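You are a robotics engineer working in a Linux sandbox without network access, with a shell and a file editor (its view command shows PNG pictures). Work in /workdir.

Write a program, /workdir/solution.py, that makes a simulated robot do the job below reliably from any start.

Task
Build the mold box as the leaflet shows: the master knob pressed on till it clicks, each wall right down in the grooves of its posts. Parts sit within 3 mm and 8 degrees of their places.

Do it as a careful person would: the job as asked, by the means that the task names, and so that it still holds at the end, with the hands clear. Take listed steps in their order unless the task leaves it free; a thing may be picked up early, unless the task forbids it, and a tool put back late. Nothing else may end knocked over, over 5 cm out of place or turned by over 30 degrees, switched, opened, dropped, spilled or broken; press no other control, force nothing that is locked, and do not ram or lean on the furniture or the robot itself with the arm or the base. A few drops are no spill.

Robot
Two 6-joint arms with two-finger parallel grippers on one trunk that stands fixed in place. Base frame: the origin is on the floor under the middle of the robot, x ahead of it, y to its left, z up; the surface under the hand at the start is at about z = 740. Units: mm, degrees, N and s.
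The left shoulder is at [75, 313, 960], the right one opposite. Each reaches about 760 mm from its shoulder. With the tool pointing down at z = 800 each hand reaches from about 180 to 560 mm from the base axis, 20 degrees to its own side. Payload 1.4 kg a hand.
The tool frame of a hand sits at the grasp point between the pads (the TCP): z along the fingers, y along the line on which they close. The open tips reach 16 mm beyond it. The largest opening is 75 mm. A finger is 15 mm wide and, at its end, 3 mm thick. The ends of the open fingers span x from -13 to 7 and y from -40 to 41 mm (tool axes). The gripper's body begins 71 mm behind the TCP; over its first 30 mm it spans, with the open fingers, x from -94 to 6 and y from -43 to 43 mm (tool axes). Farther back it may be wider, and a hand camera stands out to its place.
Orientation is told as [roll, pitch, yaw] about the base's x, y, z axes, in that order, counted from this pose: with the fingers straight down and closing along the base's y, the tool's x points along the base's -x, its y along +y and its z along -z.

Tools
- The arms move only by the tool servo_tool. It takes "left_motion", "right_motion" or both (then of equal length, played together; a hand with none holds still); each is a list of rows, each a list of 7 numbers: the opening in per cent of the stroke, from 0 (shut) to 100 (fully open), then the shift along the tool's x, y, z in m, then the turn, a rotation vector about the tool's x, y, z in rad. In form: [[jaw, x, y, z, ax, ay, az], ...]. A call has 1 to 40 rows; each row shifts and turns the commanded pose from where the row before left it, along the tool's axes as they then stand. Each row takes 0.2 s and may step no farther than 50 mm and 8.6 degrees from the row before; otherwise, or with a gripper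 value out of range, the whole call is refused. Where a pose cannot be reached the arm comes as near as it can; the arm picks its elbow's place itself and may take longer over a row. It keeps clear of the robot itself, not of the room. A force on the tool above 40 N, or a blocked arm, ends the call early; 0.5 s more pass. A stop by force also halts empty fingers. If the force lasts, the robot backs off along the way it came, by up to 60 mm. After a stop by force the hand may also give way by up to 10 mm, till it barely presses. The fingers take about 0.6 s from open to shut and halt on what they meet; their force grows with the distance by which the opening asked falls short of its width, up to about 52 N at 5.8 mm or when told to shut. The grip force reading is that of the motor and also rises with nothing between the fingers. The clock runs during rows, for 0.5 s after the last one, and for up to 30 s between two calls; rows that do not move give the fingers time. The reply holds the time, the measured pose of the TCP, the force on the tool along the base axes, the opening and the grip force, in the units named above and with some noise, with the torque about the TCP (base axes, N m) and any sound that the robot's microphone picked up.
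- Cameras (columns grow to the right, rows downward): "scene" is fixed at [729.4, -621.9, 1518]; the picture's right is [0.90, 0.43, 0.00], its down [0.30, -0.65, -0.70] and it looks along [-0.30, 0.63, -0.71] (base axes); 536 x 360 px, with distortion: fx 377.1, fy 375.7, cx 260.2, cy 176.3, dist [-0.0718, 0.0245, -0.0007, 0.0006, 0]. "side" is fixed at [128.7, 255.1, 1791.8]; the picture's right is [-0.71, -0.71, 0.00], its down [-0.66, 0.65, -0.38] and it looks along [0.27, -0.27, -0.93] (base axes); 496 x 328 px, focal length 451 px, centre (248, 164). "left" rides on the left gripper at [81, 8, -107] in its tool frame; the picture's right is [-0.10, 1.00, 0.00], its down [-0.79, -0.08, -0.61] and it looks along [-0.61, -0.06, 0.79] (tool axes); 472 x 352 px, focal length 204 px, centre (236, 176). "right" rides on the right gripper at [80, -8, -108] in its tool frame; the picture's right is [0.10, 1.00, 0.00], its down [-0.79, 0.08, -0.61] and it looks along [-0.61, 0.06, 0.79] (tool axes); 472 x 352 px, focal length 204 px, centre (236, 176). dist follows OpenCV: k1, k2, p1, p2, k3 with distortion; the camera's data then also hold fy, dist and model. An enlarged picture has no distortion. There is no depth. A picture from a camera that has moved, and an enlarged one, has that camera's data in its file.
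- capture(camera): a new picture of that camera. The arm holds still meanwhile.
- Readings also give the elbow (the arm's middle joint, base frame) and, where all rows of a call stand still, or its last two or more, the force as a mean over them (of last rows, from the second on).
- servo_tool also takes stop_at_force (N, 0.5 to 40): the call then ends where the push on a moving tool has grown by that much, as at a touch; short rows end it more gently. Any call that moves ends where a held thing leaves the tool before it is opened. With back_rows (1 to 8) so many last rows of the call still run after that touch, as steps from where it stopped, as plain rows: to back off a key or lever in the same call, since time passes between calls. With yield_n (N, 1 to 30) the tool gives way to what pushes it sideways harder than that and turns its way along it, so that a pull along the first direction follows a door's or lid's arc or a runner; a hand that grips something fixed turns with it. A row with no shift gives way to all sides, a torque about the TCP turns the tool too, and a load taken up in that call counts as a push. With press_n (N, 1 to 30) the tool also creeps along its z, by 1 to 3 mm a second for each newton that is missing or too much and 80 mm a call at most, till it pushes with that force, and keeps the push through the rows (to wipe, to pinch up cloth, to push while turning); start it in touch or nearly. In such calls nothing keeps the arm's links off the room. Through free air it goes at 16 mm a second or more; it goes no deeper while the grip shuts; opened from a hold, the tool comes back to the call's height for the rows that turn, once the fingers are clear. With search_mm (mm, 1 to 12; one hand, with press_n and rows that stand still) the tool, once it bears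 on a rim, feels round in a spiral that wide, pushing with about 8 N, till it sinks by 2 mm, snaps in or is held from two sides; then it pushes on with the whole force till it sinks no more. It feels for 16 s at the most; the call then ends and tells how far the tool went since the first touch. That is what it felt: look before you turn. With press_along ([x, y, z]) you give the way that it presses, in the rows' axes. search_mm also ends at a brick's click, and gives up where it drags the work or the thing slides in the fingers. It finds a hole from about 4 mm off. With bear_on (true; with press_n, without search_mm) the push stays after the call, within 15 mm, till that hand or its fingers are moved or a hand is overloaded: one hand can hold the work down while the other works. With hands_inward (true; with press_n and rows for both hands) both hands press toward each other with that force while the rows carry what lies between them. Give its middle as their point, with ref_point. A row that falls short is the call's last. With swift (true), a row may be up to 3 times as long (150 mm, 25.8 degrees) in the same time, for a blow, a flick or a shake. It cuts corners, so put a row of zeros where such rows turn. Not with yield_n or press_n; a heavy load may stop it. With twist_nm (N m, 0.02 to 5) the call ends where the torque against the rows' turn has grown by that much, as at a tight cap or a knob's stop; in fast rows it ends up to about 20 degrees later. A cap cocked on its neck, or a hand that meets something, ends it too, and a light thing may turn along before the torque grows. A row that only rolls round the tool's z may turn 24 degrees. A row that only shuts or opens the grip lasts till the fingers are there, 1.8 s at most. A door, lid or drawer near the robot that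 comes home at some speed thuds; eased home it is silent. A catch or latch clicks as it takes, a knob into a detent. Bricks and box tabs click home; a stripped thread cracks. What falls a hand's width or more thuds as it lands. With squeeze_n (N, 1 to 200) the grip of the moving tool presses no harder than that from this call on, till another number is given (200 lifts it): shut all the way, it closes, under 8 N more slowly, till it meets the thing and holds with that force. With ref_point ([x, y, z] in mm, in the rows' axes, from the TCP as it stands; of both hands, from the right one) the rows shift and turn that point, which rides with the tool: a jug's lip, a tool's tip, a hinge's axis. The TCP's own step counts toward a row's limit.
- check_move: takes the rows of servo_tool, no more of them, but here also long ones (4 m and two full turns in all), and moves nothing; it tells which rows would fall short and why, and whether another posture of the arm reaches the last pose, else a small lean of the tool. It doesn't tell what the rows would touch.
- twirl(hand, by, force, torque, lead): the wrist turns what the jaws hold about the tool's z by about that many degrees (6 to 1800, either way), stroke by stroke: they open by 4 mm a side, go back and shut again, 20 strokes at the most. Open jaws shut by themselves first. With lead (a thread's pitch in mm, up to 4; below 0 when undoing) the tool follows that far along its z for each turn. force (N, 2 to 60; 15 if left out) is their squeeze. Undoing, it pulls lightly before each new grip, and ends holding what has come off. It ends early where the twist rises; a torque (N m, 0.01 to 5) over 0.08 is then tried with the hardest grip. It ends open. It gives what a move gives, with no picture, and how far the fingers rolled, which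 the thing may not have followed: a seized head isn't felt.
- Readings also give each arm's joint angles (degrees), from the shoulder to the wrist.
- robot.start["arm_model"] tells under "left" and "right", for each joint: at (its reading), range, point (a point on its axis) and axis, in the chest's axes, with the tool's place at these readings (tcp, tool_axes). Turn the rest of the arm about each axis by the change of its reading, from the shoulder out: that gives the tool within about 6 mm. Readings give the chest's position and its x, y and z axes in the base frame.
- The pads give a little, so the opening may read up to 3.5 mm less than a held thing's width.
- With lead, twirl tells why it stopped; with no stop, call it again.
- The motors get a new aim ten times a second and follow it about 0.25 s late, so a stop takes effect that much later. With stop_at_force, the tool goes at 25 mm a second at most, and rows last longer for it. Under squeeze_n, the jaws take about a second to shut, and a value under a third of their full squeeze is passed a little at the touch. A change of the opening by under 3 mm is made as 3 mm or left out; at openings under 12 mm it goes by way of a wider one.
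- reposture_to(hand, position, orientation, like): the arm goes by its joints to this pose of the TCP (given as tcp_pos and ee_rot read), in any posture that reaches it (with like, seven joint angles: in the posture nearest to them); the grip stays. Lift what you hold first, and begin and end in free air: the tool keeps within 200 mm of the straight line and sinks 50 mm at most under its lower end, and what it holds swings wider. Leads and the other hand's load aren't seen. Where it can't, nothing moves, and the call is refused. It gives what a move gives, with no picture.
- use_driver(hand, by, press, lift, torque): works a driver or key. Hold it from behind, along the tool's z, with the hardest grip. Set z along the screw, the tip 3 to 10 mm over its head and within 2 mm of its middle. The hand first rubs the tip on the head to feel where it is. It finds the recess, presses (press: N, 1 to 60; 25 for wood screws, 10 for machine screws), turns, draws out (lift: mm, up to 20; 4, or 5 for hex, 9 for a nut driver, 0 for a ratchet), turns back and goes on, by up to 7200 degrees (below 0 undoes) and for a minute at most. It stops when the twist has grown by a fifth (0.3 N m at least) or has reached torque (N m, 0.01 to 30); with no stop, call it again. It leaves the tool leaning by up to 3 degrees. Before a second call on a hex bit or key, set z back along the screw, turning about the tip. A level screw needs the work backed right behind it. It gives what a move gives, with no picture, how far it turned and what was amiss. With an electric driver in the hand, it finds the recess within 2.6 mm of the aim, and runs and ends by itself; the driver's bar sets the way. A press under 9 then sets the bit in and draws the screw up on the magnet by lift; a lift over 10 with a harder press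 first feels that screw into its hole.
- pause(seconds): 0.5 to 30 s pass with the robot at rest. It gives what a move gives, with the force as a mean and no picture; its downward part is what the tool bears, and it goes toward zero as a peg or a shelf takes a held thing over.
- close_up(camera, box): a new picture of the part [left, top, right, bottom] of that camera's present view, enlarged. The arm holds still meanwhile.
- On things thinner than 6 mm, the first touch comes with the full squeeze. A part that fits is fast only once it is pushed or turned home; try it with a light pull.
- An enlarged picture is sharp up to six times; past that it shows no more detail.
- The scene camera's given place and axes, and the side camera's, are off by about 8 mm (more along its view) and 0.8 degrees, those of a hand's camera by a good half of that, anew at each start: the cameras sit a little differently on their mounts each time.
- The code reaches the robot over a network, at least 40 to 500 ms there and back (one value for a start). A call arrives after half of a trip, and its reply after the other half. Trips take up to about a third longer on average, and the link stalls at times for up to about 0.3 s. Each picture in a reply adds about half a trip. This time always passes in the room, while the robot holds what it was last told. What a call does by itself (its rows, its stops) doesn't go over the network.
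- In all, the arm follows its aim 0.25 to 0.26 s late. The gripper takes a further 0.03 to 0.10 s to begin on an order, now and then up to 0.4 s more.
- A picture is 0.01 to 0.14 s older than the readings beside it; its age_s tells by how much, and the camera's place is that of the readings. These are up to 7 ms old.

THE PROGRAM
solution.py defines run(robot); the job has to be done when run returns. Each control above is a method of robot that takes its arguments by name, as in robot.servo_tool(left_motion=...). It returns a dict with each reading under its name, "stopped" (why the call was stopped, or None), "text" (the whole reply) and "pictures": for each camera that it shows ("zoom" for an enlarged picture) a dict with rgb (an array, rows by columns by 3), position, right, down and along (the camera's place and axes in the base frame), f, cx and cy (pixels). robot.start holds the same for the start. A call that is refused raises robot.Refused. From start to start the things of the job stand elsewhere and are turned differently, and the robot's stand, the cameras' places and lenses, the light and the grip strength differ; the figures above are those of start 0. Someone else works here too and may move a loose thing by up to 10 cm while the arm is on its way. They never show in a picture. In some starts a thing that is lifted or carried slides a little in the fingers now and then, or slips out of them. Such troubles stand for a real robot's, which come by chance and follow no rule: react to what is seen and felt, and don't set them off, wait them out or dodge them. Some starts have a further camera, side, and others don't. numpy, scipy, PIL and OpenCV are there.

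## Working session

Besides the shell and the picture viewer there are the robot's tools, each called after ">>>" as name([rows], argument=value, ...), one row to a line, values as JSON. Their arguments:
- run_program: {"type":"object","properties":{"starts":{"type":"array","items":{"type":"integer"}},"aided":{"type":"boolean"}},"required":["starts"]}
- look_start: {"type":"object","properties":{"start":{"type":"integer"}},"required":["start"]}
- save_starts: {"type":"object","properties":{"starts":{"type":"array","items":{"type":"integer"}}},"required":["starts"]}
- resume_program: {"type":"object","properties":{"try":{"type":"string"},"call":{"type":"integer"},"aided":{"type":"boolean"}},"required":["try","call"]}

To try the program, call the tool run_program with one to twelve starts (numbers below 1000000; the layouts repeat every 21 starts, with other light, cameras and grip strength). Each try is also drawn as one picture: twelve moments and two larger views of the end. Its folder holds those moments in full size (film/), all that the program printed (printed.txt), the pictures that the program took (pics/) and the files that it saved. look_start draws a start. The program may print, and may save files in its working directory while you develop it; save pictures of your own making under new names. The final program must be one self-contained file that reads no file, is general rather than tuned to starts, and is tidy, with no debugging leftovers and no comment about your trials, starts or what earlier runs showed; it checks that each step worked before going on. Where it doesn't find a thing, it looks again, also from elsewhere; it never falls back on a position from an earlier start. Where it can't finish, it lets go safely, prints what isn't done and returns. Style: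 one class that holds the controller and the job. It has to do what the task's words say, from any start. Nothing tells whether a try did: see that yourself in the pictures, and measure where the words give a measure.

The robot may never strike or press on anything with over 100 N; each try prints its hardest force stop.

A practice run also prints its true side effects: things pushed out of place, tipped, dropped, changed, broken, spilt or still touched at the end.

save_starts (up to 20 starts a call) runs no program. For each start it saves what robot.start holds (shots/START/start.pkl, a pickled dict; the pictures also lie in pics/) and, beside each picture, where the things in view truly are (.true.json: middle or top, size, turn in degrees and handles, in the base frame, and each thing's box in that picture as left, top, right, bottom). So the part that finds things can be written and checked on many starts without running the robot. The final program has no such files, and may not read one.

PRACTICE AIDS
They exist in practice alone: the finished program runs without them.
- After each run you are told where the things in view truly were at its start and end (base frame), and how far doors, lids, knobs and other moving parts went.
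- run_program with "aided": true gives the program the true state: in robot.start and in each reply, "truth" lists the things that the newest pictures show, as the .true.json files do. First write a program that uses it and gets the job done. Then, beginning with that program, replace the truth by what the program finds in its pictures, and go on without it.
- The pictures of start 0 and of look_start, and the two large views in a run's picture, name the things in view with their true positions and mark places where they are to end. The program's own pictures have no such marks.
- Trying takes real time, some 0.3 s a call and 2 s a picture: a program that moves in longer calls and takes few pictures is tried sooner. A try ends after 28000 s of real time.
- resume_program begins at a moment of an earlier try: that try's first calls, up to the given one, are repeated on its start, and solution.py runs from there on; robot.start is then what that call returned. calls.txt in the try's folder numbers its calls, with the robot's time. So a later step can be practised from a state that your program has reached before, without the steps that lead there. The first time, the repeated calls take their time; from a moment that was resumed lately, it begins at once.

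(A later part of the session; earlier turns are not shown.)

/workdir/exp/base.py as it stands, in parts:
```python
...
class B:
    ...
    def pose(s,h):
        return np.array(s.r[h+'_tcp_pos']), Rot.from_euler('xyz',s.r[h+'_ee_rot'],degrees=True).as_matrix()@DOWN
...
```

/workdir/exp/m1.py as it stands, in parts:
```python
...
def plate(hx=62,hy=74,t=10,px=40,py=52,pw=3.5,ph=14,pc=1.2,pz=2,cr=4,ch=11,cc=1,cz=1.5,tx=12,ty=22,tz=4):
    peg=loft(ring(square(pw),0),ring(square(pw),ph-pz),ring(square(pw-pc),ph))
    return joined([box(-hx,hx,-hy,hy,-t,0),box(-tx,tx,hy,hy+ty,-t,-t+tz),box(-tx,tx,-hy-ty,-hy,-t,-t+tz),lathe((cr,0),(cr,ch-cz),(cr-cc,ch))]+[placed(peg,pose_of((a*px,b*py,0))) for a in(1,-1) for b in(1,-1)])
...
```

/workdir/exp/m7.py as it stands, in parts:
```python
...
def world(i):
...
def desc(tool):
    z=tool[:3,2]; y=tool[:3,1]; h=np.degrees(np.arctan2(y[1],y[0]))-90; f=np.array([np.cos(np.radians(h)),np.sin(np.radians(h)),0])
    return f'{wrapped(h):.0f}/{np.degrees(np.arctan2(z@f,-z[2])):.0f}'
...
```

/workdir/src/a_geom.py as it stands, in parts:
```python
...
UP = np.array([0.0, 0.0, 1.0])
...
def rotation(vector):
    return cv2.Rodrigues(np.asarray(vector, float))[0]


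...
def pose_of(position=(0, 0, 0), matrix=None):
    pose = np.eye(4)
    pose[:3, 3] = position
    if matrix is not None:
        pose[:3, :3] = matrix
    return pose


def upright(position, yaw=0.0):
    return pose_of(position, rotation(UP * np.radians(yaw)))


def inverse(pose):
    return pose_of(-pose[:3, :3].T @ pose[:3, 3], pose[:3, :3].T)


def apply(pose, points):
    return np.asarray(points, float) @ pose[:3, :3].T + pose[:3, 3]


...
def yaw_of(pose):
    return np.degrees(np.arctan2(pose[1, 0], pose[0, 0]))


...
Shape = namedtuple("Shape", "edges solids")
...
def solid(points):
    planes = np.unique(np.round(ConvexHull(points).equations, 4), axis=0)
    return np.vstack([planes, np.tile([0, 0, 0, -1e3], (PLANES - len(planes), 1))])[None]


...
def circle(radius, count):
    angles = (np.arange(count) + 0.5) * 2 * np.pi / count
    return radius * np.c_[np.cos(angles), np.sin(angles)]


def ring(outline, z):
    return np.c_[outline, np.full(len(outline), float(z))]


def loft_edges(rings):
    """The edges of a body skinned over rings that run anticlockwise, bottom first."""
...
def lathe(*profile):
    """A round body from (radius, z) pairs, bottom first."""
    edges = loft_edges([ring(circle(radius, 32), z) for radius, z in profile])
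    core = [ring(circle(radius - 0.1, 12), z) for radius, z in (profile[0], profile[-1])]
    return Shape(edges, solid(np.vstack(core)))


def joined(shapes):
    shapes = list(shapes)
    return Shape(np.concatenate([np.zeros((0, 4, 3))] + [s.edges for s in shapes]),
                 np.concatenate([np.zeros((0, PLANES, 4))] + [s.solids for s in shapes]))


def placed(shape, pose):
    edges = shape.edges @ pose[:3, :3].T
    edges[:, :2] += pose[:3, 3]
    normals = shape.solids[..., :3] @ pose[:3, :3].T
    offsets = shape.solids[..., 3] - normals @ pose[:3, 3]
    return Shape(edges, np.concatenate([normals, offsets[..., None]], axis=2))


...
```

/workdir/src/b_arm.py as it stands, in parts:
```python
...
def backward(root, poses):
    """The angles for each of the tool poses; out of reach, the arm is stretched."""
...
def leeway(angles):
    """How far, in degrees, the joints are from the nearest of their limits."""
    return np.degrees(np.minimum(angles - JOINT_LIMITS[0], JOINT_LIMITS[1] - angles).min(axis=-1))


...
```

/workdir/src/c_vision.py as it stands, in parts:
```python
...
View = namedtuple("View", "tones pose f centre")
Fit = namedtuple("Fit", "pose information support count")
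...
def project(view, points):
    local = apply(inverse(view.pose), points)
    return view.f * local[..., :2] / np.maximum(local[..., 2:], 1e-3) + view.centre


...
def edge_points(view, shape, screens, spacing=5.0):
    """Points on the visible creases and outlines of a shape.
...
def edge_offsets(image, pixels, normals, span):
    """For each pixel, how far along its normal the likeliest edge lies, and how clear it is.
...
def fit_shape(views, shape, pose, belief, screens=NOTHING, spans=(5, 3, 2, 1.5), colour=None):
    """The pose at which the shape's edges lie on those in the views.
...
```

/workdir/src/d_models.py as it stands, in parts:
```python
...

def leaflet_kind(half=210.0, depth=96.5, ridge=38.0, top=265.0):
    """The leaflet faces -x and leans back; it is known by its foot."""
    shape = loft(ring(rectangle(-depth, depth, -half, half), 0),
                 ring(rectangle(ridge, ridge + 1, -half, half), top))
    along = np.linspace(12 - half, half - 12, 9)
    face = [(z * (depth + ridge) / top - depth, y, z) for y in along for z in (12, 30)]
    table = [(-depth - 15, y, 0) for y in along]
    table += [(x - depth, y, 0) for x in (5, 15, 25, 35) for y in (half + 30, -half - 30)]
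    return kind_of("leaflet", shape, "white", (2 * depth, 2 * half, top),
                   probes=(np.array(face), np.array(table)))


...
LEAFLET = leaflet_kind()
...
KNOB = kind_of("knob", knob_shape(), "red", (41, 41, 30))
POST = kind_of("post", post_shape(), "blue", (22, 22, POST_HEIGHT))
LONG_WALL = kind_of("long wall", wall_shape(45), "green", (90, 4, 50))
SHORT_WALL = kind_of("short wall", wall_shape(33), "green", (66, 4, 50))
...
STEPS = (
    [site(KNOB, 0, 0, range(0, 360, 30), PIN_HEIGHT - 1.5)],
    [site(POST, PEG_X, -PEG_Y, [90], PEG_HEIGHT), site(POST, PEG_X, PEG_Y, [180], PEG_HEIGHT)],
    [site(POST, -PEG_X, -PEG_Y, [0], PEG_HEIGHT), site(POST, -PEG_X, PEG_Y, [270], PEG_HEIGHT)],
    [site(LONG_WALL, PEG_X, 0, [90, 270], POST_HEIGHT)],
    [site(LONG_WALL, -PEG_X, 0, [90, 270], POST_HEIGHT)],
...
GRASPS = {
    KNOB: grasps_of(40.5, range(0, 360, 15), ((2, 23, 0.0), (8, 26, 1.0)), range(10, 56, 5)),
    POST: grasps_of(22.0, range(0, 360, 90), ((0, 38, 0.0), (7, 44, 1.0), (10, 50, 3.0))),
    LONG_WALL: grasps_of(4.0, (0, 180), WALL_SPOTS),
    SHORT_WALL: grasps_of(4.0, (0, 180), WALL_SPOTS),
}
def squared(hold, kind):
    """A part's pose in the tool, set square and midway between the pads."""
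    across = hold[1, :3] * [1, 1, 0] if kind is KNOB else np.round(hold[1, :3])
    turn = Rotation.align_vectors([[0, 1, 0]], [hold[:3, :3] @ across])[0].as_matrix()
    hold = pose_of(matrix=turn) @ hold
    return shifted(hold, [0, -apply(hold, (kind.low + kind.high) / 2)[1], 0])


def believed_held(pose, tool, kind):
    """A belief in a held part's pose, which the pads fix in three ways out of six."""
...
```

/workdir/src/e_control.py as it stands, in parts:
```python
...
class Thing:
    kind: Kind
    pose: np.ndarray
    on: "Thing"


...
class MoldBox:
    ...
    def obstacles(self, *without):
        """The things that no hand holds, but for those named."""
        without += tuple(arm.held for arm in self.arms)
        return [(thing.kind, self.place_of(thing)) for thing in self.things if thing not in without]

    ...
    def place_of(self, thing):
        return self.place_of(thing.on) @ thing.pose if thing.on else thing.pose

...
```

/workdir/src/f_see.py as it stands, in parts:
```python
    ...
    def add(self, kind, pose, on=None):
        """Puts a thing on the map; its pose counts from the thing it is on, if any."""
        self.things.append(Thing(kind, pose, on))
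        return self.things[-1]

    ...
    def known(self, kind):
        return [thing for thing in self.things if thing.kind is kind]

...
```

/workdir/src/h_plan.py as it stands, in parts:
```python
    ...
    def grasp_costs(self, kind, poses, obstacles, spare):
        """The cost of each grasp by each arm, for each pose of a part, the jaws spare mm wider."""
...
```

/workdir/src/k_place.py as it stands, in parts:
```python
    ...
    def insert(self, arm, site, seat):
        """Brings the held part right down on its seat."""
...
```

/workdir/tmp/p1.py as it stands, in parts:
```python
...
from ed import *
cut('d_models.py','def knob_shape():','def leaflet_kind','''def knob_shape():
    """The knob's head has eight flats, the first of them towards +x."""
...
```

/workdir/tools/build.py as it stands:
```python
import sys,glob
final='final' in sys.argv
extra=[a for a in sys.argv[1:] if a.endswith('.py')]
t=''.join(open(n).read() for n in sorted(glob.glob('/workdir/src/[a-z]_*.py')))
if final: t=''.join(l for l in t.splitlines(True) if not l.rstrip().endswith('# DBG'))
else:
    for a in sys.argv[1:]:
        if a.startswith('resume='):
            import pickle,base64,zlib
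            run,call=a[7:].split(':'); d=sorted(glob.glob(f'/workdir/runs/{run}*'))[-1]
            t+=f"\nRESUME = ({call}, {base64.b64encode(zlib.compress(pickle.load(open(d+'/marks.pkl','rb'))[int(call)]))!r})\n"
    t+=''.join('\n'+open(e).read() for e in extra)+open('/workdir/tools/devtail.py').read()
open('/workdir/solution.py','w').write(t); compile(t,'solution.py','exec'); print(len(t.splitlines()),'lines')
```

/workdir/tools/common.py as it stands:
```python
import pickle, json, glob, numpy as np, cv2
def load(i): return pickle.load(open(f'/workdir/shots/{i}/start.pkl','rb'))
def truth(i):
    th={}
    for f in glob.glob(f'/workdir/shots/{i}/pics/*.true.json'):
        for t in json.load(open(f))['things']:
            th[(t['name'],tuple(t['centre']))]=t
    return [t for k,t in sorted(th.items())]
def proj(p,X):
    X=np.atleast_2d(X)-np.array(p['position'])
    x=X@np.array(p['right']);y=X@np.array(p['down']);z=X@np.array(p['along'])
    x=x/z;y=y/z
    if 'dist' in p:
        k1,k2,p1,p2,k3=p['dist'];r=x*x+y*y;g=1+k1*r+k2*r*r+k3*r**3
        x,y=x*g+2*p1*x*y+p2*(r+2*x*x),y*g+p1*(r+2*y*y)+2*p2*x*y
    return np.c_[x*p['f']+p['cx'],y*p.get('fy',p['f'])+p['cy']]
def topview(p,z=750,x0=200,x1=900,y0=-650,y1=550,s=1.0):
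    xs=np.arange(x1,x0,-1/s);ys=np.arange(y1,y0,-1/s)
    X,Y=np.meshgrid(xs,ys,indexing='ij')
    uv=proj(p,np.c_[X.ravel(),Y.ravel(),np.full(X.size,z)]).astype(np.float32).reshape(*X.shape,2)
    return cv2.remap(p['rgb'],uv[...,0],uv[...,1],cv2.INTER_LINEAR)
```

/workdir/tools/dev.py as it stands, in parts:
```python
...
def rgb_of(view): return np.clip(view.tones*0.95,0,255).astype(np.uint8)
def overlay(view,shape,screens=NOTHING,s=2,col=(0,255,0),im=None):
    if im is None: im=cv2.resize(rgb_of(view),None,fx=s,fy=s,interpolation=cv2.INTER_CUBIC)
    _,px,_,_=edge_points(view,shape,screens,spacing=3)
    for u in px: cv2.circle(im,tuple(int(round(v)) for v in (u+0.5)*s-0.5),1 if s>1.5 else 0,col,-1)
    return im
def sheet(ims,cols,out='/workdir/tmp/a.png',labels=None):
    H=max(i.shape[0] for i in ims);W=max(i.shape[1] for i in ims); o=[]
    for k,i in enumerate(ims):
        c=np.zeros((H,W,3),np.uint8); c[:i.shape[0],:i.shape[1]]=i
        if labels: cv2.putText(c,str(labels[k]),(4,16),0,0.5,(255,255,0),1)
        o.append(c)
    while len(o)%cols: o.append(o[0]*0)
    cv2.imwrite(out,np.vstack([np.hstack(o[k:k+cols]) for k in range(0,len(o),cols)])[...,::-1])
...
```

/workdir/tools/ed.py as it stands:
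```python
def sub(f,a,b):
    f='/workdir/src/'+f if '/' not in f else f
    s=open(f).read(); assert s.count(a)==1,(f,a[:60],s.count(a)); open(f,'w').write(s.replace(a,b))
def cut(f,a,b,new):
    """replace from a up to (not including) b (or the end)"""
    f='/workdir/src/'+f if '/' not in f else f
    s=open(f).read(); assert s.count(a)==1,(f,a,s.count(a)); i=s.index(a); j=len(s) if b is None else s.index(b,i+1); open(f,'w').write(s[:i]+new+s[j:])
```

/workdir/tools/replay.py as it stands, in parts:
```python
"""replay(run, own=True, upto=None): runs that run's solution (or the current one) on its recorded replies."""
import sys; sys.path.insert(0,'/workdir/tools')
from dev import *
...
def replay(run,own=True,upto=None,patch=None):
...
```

View /workdir/tmp/a.png

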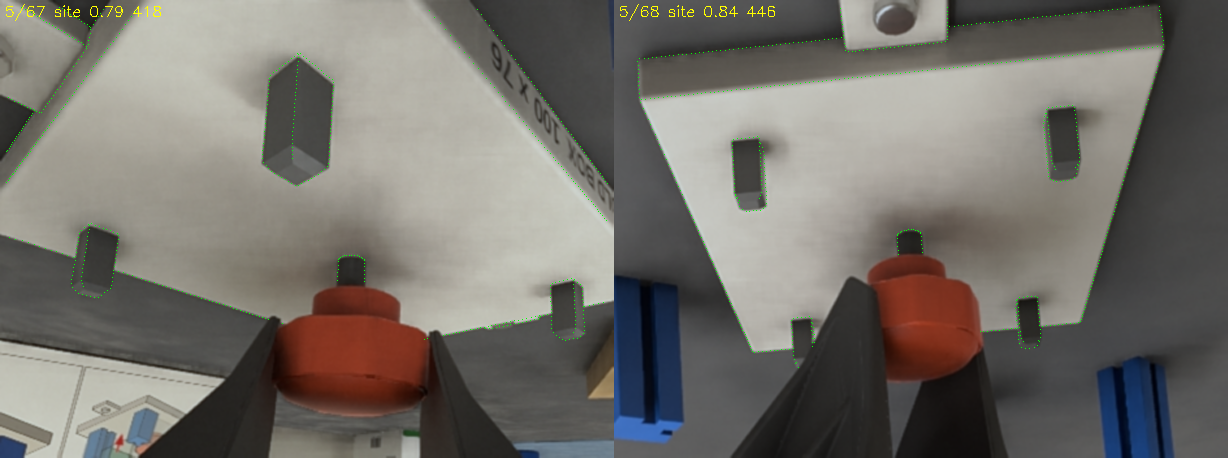

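```bash
cd /workdir && mkdir -p tmp/held && cat > tools/cache_held.py <<'E'
import sys; sys.path.insert(0,'/workdir/tools')
from replay import *
for run in sys.argv[1:]:
    out=[]
    def patch(g):
        old=g['MoldBox'].fit_held
        def f(self,arm,views,tool,screens):
            r=old(self,arm,views,tool,screens)
            out.append((len(g['_CALLS']),arm.held.kind.name,[(v.tones.astype(np.float16),)+tuple(v)[1:] for v in views],tool,arm.hold,tuple(screens),tuple(r),self.plate.pose))
            return r
        g['MoldBox'].fit_held=f
    replay(run,patch=patch,upto=420)
    pickle.dump(out,open(f'/workdir/tmp/held/{run}.pkl','wb'))
E
export OMP_NUM_THREADS=1; (python3 tools/cache_held.py 027_start5 027_start4 027_start7 027_start9 027_start16 026_start2 >/dev/null) & (python3 tools/cache_held.py 027_start10 027_start11 027_start14 027_start8 027_start12 026_start3 >/dev/null); wait; ls tmp/held
```

```text
026_start2.pkl
026_start3.pkl
027_start10.pkl
027_start11.pkl
027_start12.pkl
027_start14.pkl
027_start16.pkl
027_start4.pkl
027_start5.pkl
027_start7.pkl
027_start8.pkl
027_start9.pkl
```

```bash
cd /workdir && cat > exp/k1.py <<'E'
import sys; sys.path.insert(0,'/workdir/tools')
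from dev import *
K={k.name:k for k in (KNOB,POST,LONG_WALL,SHORT_WALL)}
def load(name):
    for f in sorted(glob.glob('/workdir/tmp/held/*.pkl')):
        for i,n,vs,tool,hold,scr,r,plate in pickle.load(open(f,'rb')):
            if n in name: yield f[18:-4],i,K[n],[View(v[0].astype(np.float32),*v[1:]) for v in vs],tool,hold,Shape(*scr),Fit(*r)
def variant(kind,views,tool,hold,scr):
    best=None
    g0=tool@squared(hold,kind); bel=believed_held(g0,tool,kind)
    r=fit_shape(views,kind.shape,g0,bel,scr,(24,16,10,6,4),kind.colour)
    for turn in (0,15,-15):
        g=r.pose@upright((0,0,0),turn)
        f=fit_shape(views,kind.shape,g,believed_held(g,tool,kind),scr,(4,3,2,2))
        if best is None or f.support>best.support: best=f
    return r,best
if __name__=='__main__':
    last=None
    for run,i,kind,views,tool,hold,scr,old in load(['knob']):
        r,f=variant(kind,views,tool,hold,scr)
        if run!=last: ref=inverse(tool)@f.pose; last=run; print(run)
        d=lambda p:np.r_[(inverse(tool)@p)[:3,3]-ref[:3,3],np.degrees((inverse(tool)@p)[:3,2]-ref[:3,2])[[0,1]]].round(1)
        if run[-2:] in('t5','16','t9'): print(i,d(old.pose),round(old.support,2),d(r.pose),round(r.support,2),d(f.pose),round(f.support,2))
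E
python3 exp/k1.py
```

```text
026_start2
026_start3
027_start10
027_start11
027_start12
027_start14
027_start16
245 [ 0.1 -0.2  0.1 -0.2 -0.5] 0.64 [ 0.1  0.  -0.6 -0.7 -0.9] 0.68 [0. 0. 0. 0. 0.] 0.63
249 [ 0.  -0.4  0.2 -0.2  0.2] 0.64 [-0.2 -0.2  0.1 -0.2 -0.6] 0.68 [ 0.  -0.5  0.3 -0.5  0.4] 0.62
254 [-0.1 -0.4  0.3  0.  -0.1] 0.65 [-0.5 -0.1  0.3  0.1 -0.8] 0.69 [-0.2 -0.5  0.4 -0.1  0.4] 0.63
258 [-0.2  0.1  0.2  0.2  0.1] 0.64 [-0.3 -0.2 -0.  -0.1 -0.4] 0.71 [-0.1 -0.1  0.2 -0.   0.4] 0.65
027_start4
027_start5
60 [ 0.3  0.3 -2.5  2.3  0.1] 0.65 [ 1.2 -0.6 -1.1 -1.7  0.6] 0.75 [0. 0. 0. 0. 0.] 0.52
64 [ 1.3 -1.1 -0.7 -1.7  1.6] 0.66 [ 1.1 -0.2 -1.  -1.3  0.1] 0.75 [ 0.2 -0.4 -0.6 -0.5  2. ] 0.59
68 [ 0.2  0.3 -2.4  2.4 -0.2] 0.66 [ 1.1 -0.5 -1.  -1.7  0.9] 0.75 [ 0.1 -0.4 -0.4 -0.   1.4] 0.55
72 [ 1.7 -1.4 -0.7 -2.1  1. ] 0.7 [ 1.1 -0.3 -1.  -1.6  0.2] 0.76 [ 0.1 -0.3 -0.3  0.1  0.8] 0.57
86 [ 0.3  0.5 -2.7  2.2 -0.4] 0.65 [ 1.4 -0.6 -1.4 -2.   0.8] 0.78 [ 0.6 -0.9 -1.  -1.5  2.6] 0.58
90 [ 0.7  0.2 -3.   2.  -0.2] 0.65 [ 1.3 -1.1 -1.6 -1.9  1.6] 0.69 [ 1.1 -1.8 -1.3 -1.8  3.3] 0.53
94 [ 0.2  0.5 -2.4  2.2 -0.5] 0.61 [ 1.1 -0.2 -1.1 -1.5  0.4] 0.79 [ 0.2 -0.4 -0.6 -0.8  1.9] 0.57
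108 [ 0.2  0.5 -2.3  2.1 -0.6] 0.65 [ 0.9  0.  -0.8 -1.5 -0.1] 0.77 [ 0.  -0.3 -0.5 -0.6  1.7] 0.58
112 [-0.3 -0.  -0.7  1.  -0.1] 0.66 [ 1.8 -1.4 -2.4 -1.3  0.6] 0.63 [ 0.7 -1.6 -2.2  0.3  2.1] 0.58
116 [ 1.1 -0.5 -0.8 -1.7  1.1] 0.62 [ 1.3 -0.2 -1.2 -1.8  0.3] 0.75 [ 0.2 -0.3 -0.8 -0.4  1.8] 0.58
120 [ 0.8 -0.4 -0.7 -1.1  1. ] 0.62 [ 1.5 -0.4 -1.5 -2.   0.7] 0.74 [ 1.  -1.  -1.1 -1.4  2.2] 0.57
125 [-0.2  0.4 -1.9  2.3 -0.2] 0.59 [ 1.2 -0.4 -1.2 -1.8  0.4] 0.76 [ 0.5 -0.9 -0.8 -1.3  2.3] 0.62
129 [-0.5  0.1 -0.4  0.7  0.6] 0.62 [ 0.8 -0.2 -0.7 -1.4 -0. ] 0.82 [-0.1  0.1 -0.5 -0.3  0.8] 0.56
027_start7
027_start8
027_start9
102 [-0.4  0.1  0.3  0.2 -0.4] 0.64 [ 0.8  0.1 -0.5 -1.5 -0.7] 0.59 [0. 0. 0. 0. 0.] 0.61
106 [-0.6  0.2  0.3  0.6 -1. ] 0.62 [ 1.   0.6 -0.6 -1.6 -0.9] 0.69 [-0.6  0.2  0.3  0.5 -1. ] 0.6
110 [-0.4  0.1  0.3  0.3 -0.6] 0.65 [ 0.7  0.7 -0.4 -1.4 -1.1] 0.66 [-0.3  0.1  0.2  0.2 -0.6] 0.64
122 [-0.3  0.1  0.   0.7 -0.5] 0.69 [ 1.1  0.9 -0.7 -1.5 -1.4] 0.69 [ 0.2  0.4  0.1 -0.1 -1.1] 0.66
```

```bash
cd /workdir && cat > exp/k2.py <<'E'
import sys; sys.path.insert(0,'/workdir/exp')
from k1 import *
import dataclasses
def scaled(s,k):
    e=s.edges.copy(); e[:,:2]*=k; so=s.solids.copy(); so[...,:3]/=k; so/=np.maximum(np.linalg.norm(so[...,:3],axis=2,keepdims=True),1e-9)*(np.abs(so[...,:3]).sum(2,keepdims=True)>0)+(np.abs(so[...,:3]).sum(2,keepdims=True)==0); return Shape(e,so)
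from collections import defaultdict
R=defaultdict(list); S=(0.97,0.985,1,1.015,1.03,1.045)
for run,i,kind,views,tool,hold,scr,old in load(['knob']):
    if len(R[run])>=3: continue
    row=[]
    for k in S:
        sh=scaled(kind.shape,np.array([k,k,k])); g0=old.pose; bel=believed_held(g0,tool,kind)
        r=fit_shape(views,sh,g0,bel,scr,(16,10,6,4),kind.colour)
        row.append(max(fit_shape(views,sh,g,believed_held(g,tool,kind),scr,(4,3,2,2)).support for g in (g0,r.pose,r.pose@upright((0,0,0),15),r.pose@upright((0,0,0),-15))))
    R[run].append(row)
for run in R: print(run,np.mean(R[run],0))
E
python3 exp/k2.py; python3 - <<'E'
import json
for s in (0,5,9,16,4):
    t=json.load(open(f'/workdir/shots/{s}/pics/000_scene.true.json')); t=t if isinstance(t,list) else t.get('things',t)
    print(s,[(x.get('name'),x.get('size')) for x in t if 'knob' in x.get('name','') or 'post' in x.get('name','')][-2:])
E
```

```text
026_start2 [0.6  0.73 0.81 0.74 0.66 0.54]
026_start3 [0.64 0.78 0.83 0.75 0.64 0.59]
027_start10 [0.61 0.74 0.85 0.78 0.7  0.6 ]
027_start11 [0.61 0.71 0.75 0.74 0.7  0.6 ]
027_start12 [0.55 0.58 0.68 0.7  0.66 0.58]
027_start14 [0.6  0.72 0.84 0.76 0.7  0.61]
027_start16 [0.59 0.62 0.63 0.63 0.64 0.56]
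027_start4 [0.55 0.64 0.64 0.68 0.7  0.66]
027_start5 [0.53 0.59 0.66 0.67 0.67 0.6 ]
027_start7 [0.55 0.62 0.73 0.74 0.68 0.59]
027_start8 [0.53 0.58 0.65 0.7  0.68 0.64]
027_start9 [0.6  0.63 0.62 0.64 0.6  0.52]
0 [('corner post', [22.0, 22.0, 50.0]), ('master knob', [42.0, 42.0, 30.0])]
5 [('corner post', [22.0, 22.0, 50.0]), ('master knob', [42.0, 42.0, 30.0])]
9 [('corner post', [22.0, 22.0, 50.0]), ('master knob', [42.0, 42.0, 30.0])]
16 [('corner post', [22.0, 22.0, 50.0]), ('master knob', [42.0, 42.0, 30.0])]
4 [('corner post', [22.0, 22.0, 50.0]), ('master knob', [42.0, 42.0, 30.0])]
```

```bash
cd /workdir && cat > exp/k3.py <<'E'
import sys; sys.path.insert(0,'/workdir/exp')
from k1 import *
ims=[];seen=set()
for run,i,kind,views,tool,hold,scr,old in load(['knob']):
    if run in seen or run[-2:] not in ('t4','16','t9','10'): continue
    seen.add(run)
    for v in views[:1]:
        c=project(v,apply(old.pose,[0,0,15])); s=460/(v.f*56/np.linalg.norm(v.pose[:3,3]-old.pose[:3,3]))
        o=overlay(v,placed(kind.shape,old.pose),scr,s=s); p=cv2.resize(rgb_of(v),None,fx=s,fy=s,interpolation=cv2.INTER_CUBIC); c=(c*s).astype(int)
        ims.append([np.clip(x[max(c[1]-175,0):c[1]+175,max(c[0]-190,0):c[0]+190]*1.4,0,255).astype(np.uint8) for x in (p,o)])
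sheet([a[0] for a in ims]+[a[1] for a in ims],4)
E
python3 exp/k3.py
```

```text
(no output)
```

View /workdir/tmp/a.png

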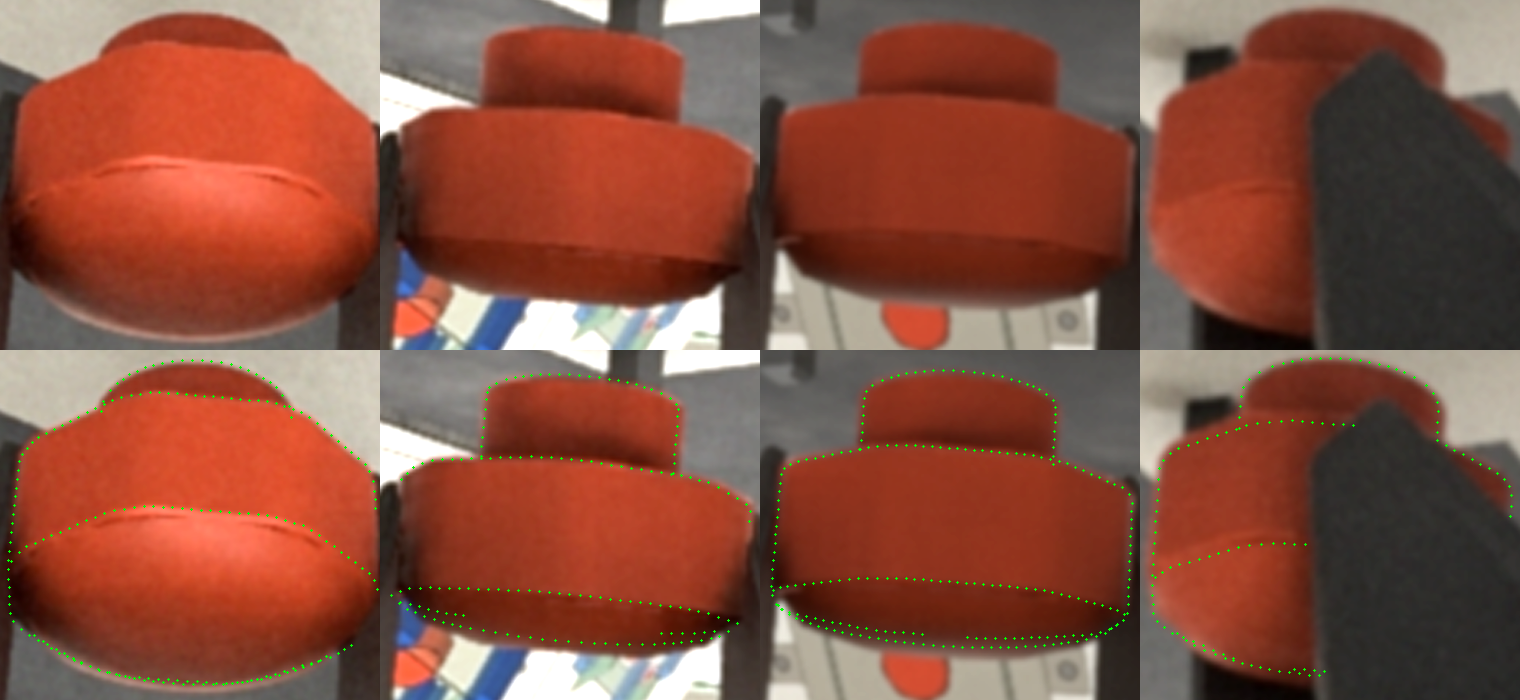

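```bash
cd /workdir && cat > exp/k4.py <<'E'
import sys; sys.path.insert(0,'/workdir/exp')
from k1 import *
def shape(p):
    rs,hs,R,a,ht,rd,zd,hd=p
    corners = np.radians(np.add.outer(np.arange(0, 360, 45), [-a, a]).ravel())
    outline = R * np.c_[np.cos(corners), np.sin(corners)]
    head = Shape(loft_edges([ring(outline, hs), ring(outline, ht)]), lathe((R*np.cos(np.radians(a))+.1, hs), (R*np.cos(np.radians(a))+.1, ht)).solids)
    rings = [ring(circle(rd * np.cos(angle), 32), zd + hd * np.sin(angle)) for angle in np.radians([0, 15,30, 45, 60, 72, 84])]
    dome = Shape(loft_edges(rings)[32:], solid(np.vstack([ring(circle(rd-1, 12), zd), (zd+hd) * UP])))
    return joined([lathe((rs, 0), (rs, hs)), head, dome])
D=[];n={}
for run,i,kind,views,tool,hold,scr,old in load(['knob']):
    n[run]=n.get(run,0)+1
    if n[run] in (1,3): D.append([views,tool,scr,old.pose,run])
def score(p,wide=False,keep=False):
    sh=shape(p); tot=[]
    for d in D:
        views,tool,scr,pose,run=d
        gs=[pose]
        if wide:
            r=fit_shape(views,sh,pose,believed_held(pose,tool,KNOB),scr,(16,10,6,4),'red').pose
            gs+=[r@upright((0,0,0),t) for t in (0,15,-15)]
        f=max((fit_shape(views,sh,g,believed_held(g,tool,KNOB),scr,(4,3,2) if wide else (3,2)) for g in gs),key=lambda f:f.support)
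        e=[]
        for v in views:
            _,px,nr,_=edge_points(v,placed(sh,f.pose),scr,3); o,c=edge_offsets(v.tones,px,nr,3); e.append(np.exp(-(o/1.0)**2))
        tot.append(np.concatenate(e).mean())
        if keep: d[3]=f.pose
    return np.mean(tot),np.array(tot)
p=np.array([11.5,11.5,20.9,16.8,25.3,20.1,25.3,4.2]); st=np.array([.2,.3,.2,2,.4,.4,.5,.5])
print(score(np.r_[p[:7],3],True)[0])
best=score(p,True,True)[0]; print(best)
for rnd in range(4):
    for k in range(8):
        for sg in (1,-1):
            moved=False
            while True:
                q=p.copy(); q[k]+=sg*st[k]; s=score(q)[0]
                if s>best+2e-4: p,best,moved=q,s,True
                else: break
            if moved: break
    best,t=score(p,True,True); best=score(p)[0]; print(p,best,flush=True)
    if rnd==1: st/=2
print(t)
E
OMP_NUM_THREADS=1 timeout 560 python3 exp/k4.py
```

```text
0.6116829018116018
0.6234551445321982
[11.3 11.5 21.1 16.8 25.3 19.7 26.3  3.7] 0.6684809797118163
[11.1 11.5 21.1 16.8 25.3 20.1 26.3  3.7] 0.6764972010701206
[11.1  11.35 21.   17.8  25.1  20.3  26.3   3.95] 0.6929935628274256
[10.8  11.35 21.   17.8  25.1  20.7  26.3   3.95] 0.6981112271084672
[0.7  0.72 0.69 0.71 0.74 0.77 0.69 0.71 0.68 0.7  0.73 0.77 0.69 0.69 0.68 0.69 0.67 0.73 0.64 0.69 0.64 0.66 0.66 0.65]
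```

```bash
cd /workdir && sed -i 's/^p=np.array(\[11.5.*/p=np.array([10.9,11.5,21,17.8,25.2,20.7,26.1,4.0]); st=np.array([.1,.2,.1,1,.25,.2,.25,.25])/; s/^print(score(np.r_.*//; s/range(4):/range(3):/' exp/k4.py && OMP_NUM_THREADS=1 timeout 570 python3 exp/k4.py
```

```text
0.6786668227754821
[10.9  11.3  21.   17.8  24.95 20.7  26.1   4.  ] 0.6980923586473704
[11.   11.1  21.   17.8  24.95 20.7  26.1   4.  ] 0.7047303186584039
[11.1  11.1  21.05 17.8  24.82 20.5  26.1   4.  ] 0.7142948517668918
[0.74 0.72 0.7  0.71 0.75 0.77 0.7  0.72 0.72 0.72 0.75 0.78 0.73 0.7  0.73 0.71 0.68 0.74 0.69 0.69 0.66 0.67 0.64 0.69]
```

```bash
cd /workdir && python3 - <<'E'
import sys; sys.path.insert(0,'/workdir/tools')
from ed import *
cut('d_models.py','''    corners = np.radians(np.add.outer''','''def leaflet_kind''','''    corners = np.radians(np.add.outer(np.arange(0, 360, 45), [-17.8, 17.8]).ravel())
    outline = 21.05 * np.c_[np.cos(corners), np.sin(corners)]
    head = Shape(loft_edges([ring(outline, 11.1), ring(outline, 24.8)]),
                 lathe((20.1, 11.1), (20.1, 24.8)).solids)
    rings = [ring(circle(20.5 * np.cos(angle), 32), 26.1 + 4 * np.sin(angle))
             for angle in np.radians([0, 15, 30, 45, 60, 72, 84])]
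    dome = Shape(loft_edges(rings)[32:], solid(np.vstack([ring(circle(19.5, 12), 26.1), 30.1 * UP])))
    return joined([lathe((11.05, 0), (11.05, 11.1)), head, dome])


''')
E
cat exp/m7.py; python3 tools/build.py; timeout 500 python3 exp/m7.py 18 19 2>&1 | tail -24 | cut -c1-170
```

```text
# offline planning on the true layouts
import sys; sys.path.insert(0,'/workdir/tools')
import subprocess; subprocess.run(['python3','/workdir/tools/build.py'])
exec(open('/workdir/solution.py').read())
from common import load,truth
import time
PY={0:50,1:45,2:-3,3:-60,4:0,5:0,6:112,7:100,8:95,9:16,10:38,11:-52,12:54,13:-112,14:42,15:55,16:92,17:10,18:53,19:98,20:40}
def world(i):
    job=MoldBox(SimpleNamespace(start=load(i)))
    job.plate=job.add(PLATE,upright((565 if i==18 else 520,PY[i],750.5)))
    T=truth(i); seen=set()
    for t in T:
        k=(t['name'],tuple(np.round(np.array(t['centre'])/5)))
        if k in seen: continue
        seen.add(k); c=np.array(t['centre'],float); yaw=t.get('yaw',t.get('turn',0))
        if 'post' in t['name']: job.add(POST,upright((c[0],c[1],740),yaw))
        elif 'knob' in t['name']: job.add(KNOB,upright((c[0],c[1],740),yaw))
        elif 'holder' in t['name']:
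            h=job.add(HOLDER,upright((c[0],c[1],740),yaw))
            for y,kind in SLOTS: job.add(kind,pose_of((0,y,4)),h)
    job.add(LEAFLET,upright((job.plate.pose[0,3]+315,PY[i]-130,740)))
    return job
def desc(tool):
    z=tool[:3,2]; y=tool[:3,1]; h=np.degrees(np.arctan2(y[1],y[0]))-90; f=np.array([np.cos(np.radians(h)),np.sin(np.radians(h)),0])
    return f'{wrapped(h):.0f}/{np.degrees(np.arctan2(z@f,-z[2])):.0f}'
if __name__=='__main__':
  print(truth(0)[0])
  for i in map(int,sys.argv[1:]) if len(sys.argv)>1 else range(21):
    job=world(i); out=[]; t0=time.time()
    for step in STEPS:
        while not all(job.occupant(s) for s in step):
            try: arm,thing,g,site=job.plan(step)
            except Setback as e:
                out.append(step[0].kind.name+' FAIL'); s=[s for s in step if not job.occupant(s)][0]; job.add(s.kind,s.poses[0],job.plate); continue
            cost=float(_LOG[-1].split()[-3]); G=GRASPS[thing.kind].poses[g]
            (poses,c),=job.destinations(thing.kind,[site],thing); k=c[:,job.arms.index(arm),g].argmin(); fin=k<len(site.poses)
            a=desc(job.place_of(thing)@G)
            thing.pose,thing.on=(site.poses[k],job.plate) if fin else (poses[k],None)
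            out.append(f"{thing.kind.name[0]}{arm.name[0].upper()} {a}>{desc(job.place_of(thing)@G).split('/')[0]}{'' if fin else '*'}"+(f" ({cost:.0f})" if cost>3.5 else ''))
    print(i,f'{time.time()-t0:.0f}s',' '.join(out))
1767 lines
1767 lines
{'name': 'corner post', 'centre': [370.0, -3.0, 765.0], 'size': [22.0, 22.0, 50.0], 'yaw': 109.0, 'tilt': 0, 'foot_top_z': [740.0, 790.0], 'box': [2, 149, 36, 173]}
18 6s kR -18/40>60 pL -29/30>0 pR 103/40>0 pR -7/35>90 pL -65/35>-90 long wall FAIL lL -95/25>-90 sL -95/20>0 sL -95/35>0
19 7s kL -63/30>30 pL 10/20>0 pR 58/40>0 pR 13/50>90 post FAIL lL 56/35>-90 lL 56/20>-90 sL 56/20>0 sL 56/20>0
```

```bash
cd /workdir && cat > exp/m8.py <<'E'
import sys; sys.argv=sys.argv[:1]; __name__='x'
exec(open('/workdir/exp/m7.py').read())
def best(job,kind,pose,without,spare):
    c=job.grasp_costs(kind,pose[None],job.obstacles(*without),spare)[0]; a,g=np.unravel_index(c.argmin(),c.shape)
    t=pose@GRASPS[kind].poses[g]
    return f'{c.min():.1f} {job.arms[a].name[0]} {desc(t)} n={np.isfinite(c).sum()} lee={leeway(backward(job.arms[a].root,t)):.0f}'
job=world(18)
for s in STEPS[0]+STEPS[1]+STEPS[2]:
    t=[t for t in job.known(s.kind) if not t.on][0]; t.pose,t.on=s.poses[0],job.plate
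s=STEPS[3][0]
for lean in (0,2,4,6,8):
  print(18,lean,[best(job,LONG_WALL,job.plate.pose@pose_of(s.poses[0][:3,3]+UP*z,rotation([0,-np.radians(lean),0])@s.poses[0][:3,:3]),(),12) for z in (0,35)])
job=world(13)
W=sorted(job.known(SHORT_WALL),key=lambda t:-job.place_of(t)[0,3]); print(job.place_of(W[0])[:3,3],yaw_of(job.place_of(W[0])))
for lean in (-10,-8,-6,-4,0,4,6,8,10):
  print(13,lean,best(job,SHORT_WALL,job.place_of(W[0])@pose_of(matrix=rotation([np.radians(lean),0,0])),job.known(LONG_WALL)+W,18))
job=world(19)
P=sorted(job.known(POST),key=lambda t:-t.pose[0,3]); print(P[0].pose[:3,3],yaw_of(P[0].pose),job.known(LEAFLET)[0].pose[:3,3],[t for t in truth(19) if 'leaf' in t['name']][:1])
for turn in (-30,-20,-10,0,10,20,30):
  print(19,turn,best(job,POST,P[0].pose@upright((0,0,0),turn),P+job.known(KNOB)+job.known(LEAFLET),18))
E
python3 exp/m8.py 2>&1 | cut -c1-260
```

```text
1767 lines
Traceback (most recent call last):
  File "/workdir/exp/m8.py", line 2, in <module>
    exec(open('/workdir/exp/m7.py').read())
    ~~~~^^^^^^^^^^^^^^^^^^^^^^^^^^^^^^^^^^^
  File "<string>", line 4, in <module>
  File "<string>", line 717, in <module>
AttributeError: 'NoneType' object has no attribute '__dict__'. Did you mean: '__dir__'?
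```

```bash
cd /workdir && sed -i 's/    on: "Thing"/    on: object/' src/e_control.py && python3 exp/m8.py 2>&1 | cut -c1-260
```

```text
1767 lines
18 0 ['inf r 90/-20 n=0 lee=-8', 'inf r 90/-20 n=0 lee=-9']
18 2 ['5.6 l -90/60 n=4 lee=16', '3.6 l -90/65 n=6 lee=19']
18 4 ['4.2 l -90/60 n=7 lee=23', '2.5 l -90/65 n=13 lee=25']
18 6 ['3.1 l -90/50 n=16 lee=23', '1.9 l -90/60 n=24 lee=27']
18 8 ['2.9 l -90/45 n=26 lee=26', '1.5 l -90/55 n=36 lee=29']
[603.96 109.7  744.  ] -92.0
13 -10 inf r -92/-20 n=0 lee=-8
13 -8 inf r -92/-20 n=0 lee=-8
13 -6 inf r -92/-20 n=0 lee=-8
13 -4 inf r -92/-20 n=0 lee=-8
13 0 inf r -92/-20 n=0 lee=-8
13 4 4.0 l -92/55 n=6 lee=15
13 6 1.3 l -92/50 n=26 lee=22
13 8 0.6 l -92/40 n=52 lee=26
13 10 0.4 l -92/30 n=75 lee=28
[ 758. -108.  740.] -160.0 [835. -32. 740.] []
19 -30 inf r 170/-20 n=0 lee=-35
19 -20 inf r -180/-20 n=0 lee=-46
19 -10 5.8 r 10/60 n=1 lee=12
19 0 5.7 r 20/60 n=1 lee=12
19 10 inf r -150/-20 n=0 lee=-47
19 20 inf r -140/-20 n=0 lee=-36
19 30 inf r -130/-20 n=0 lee=-25
```

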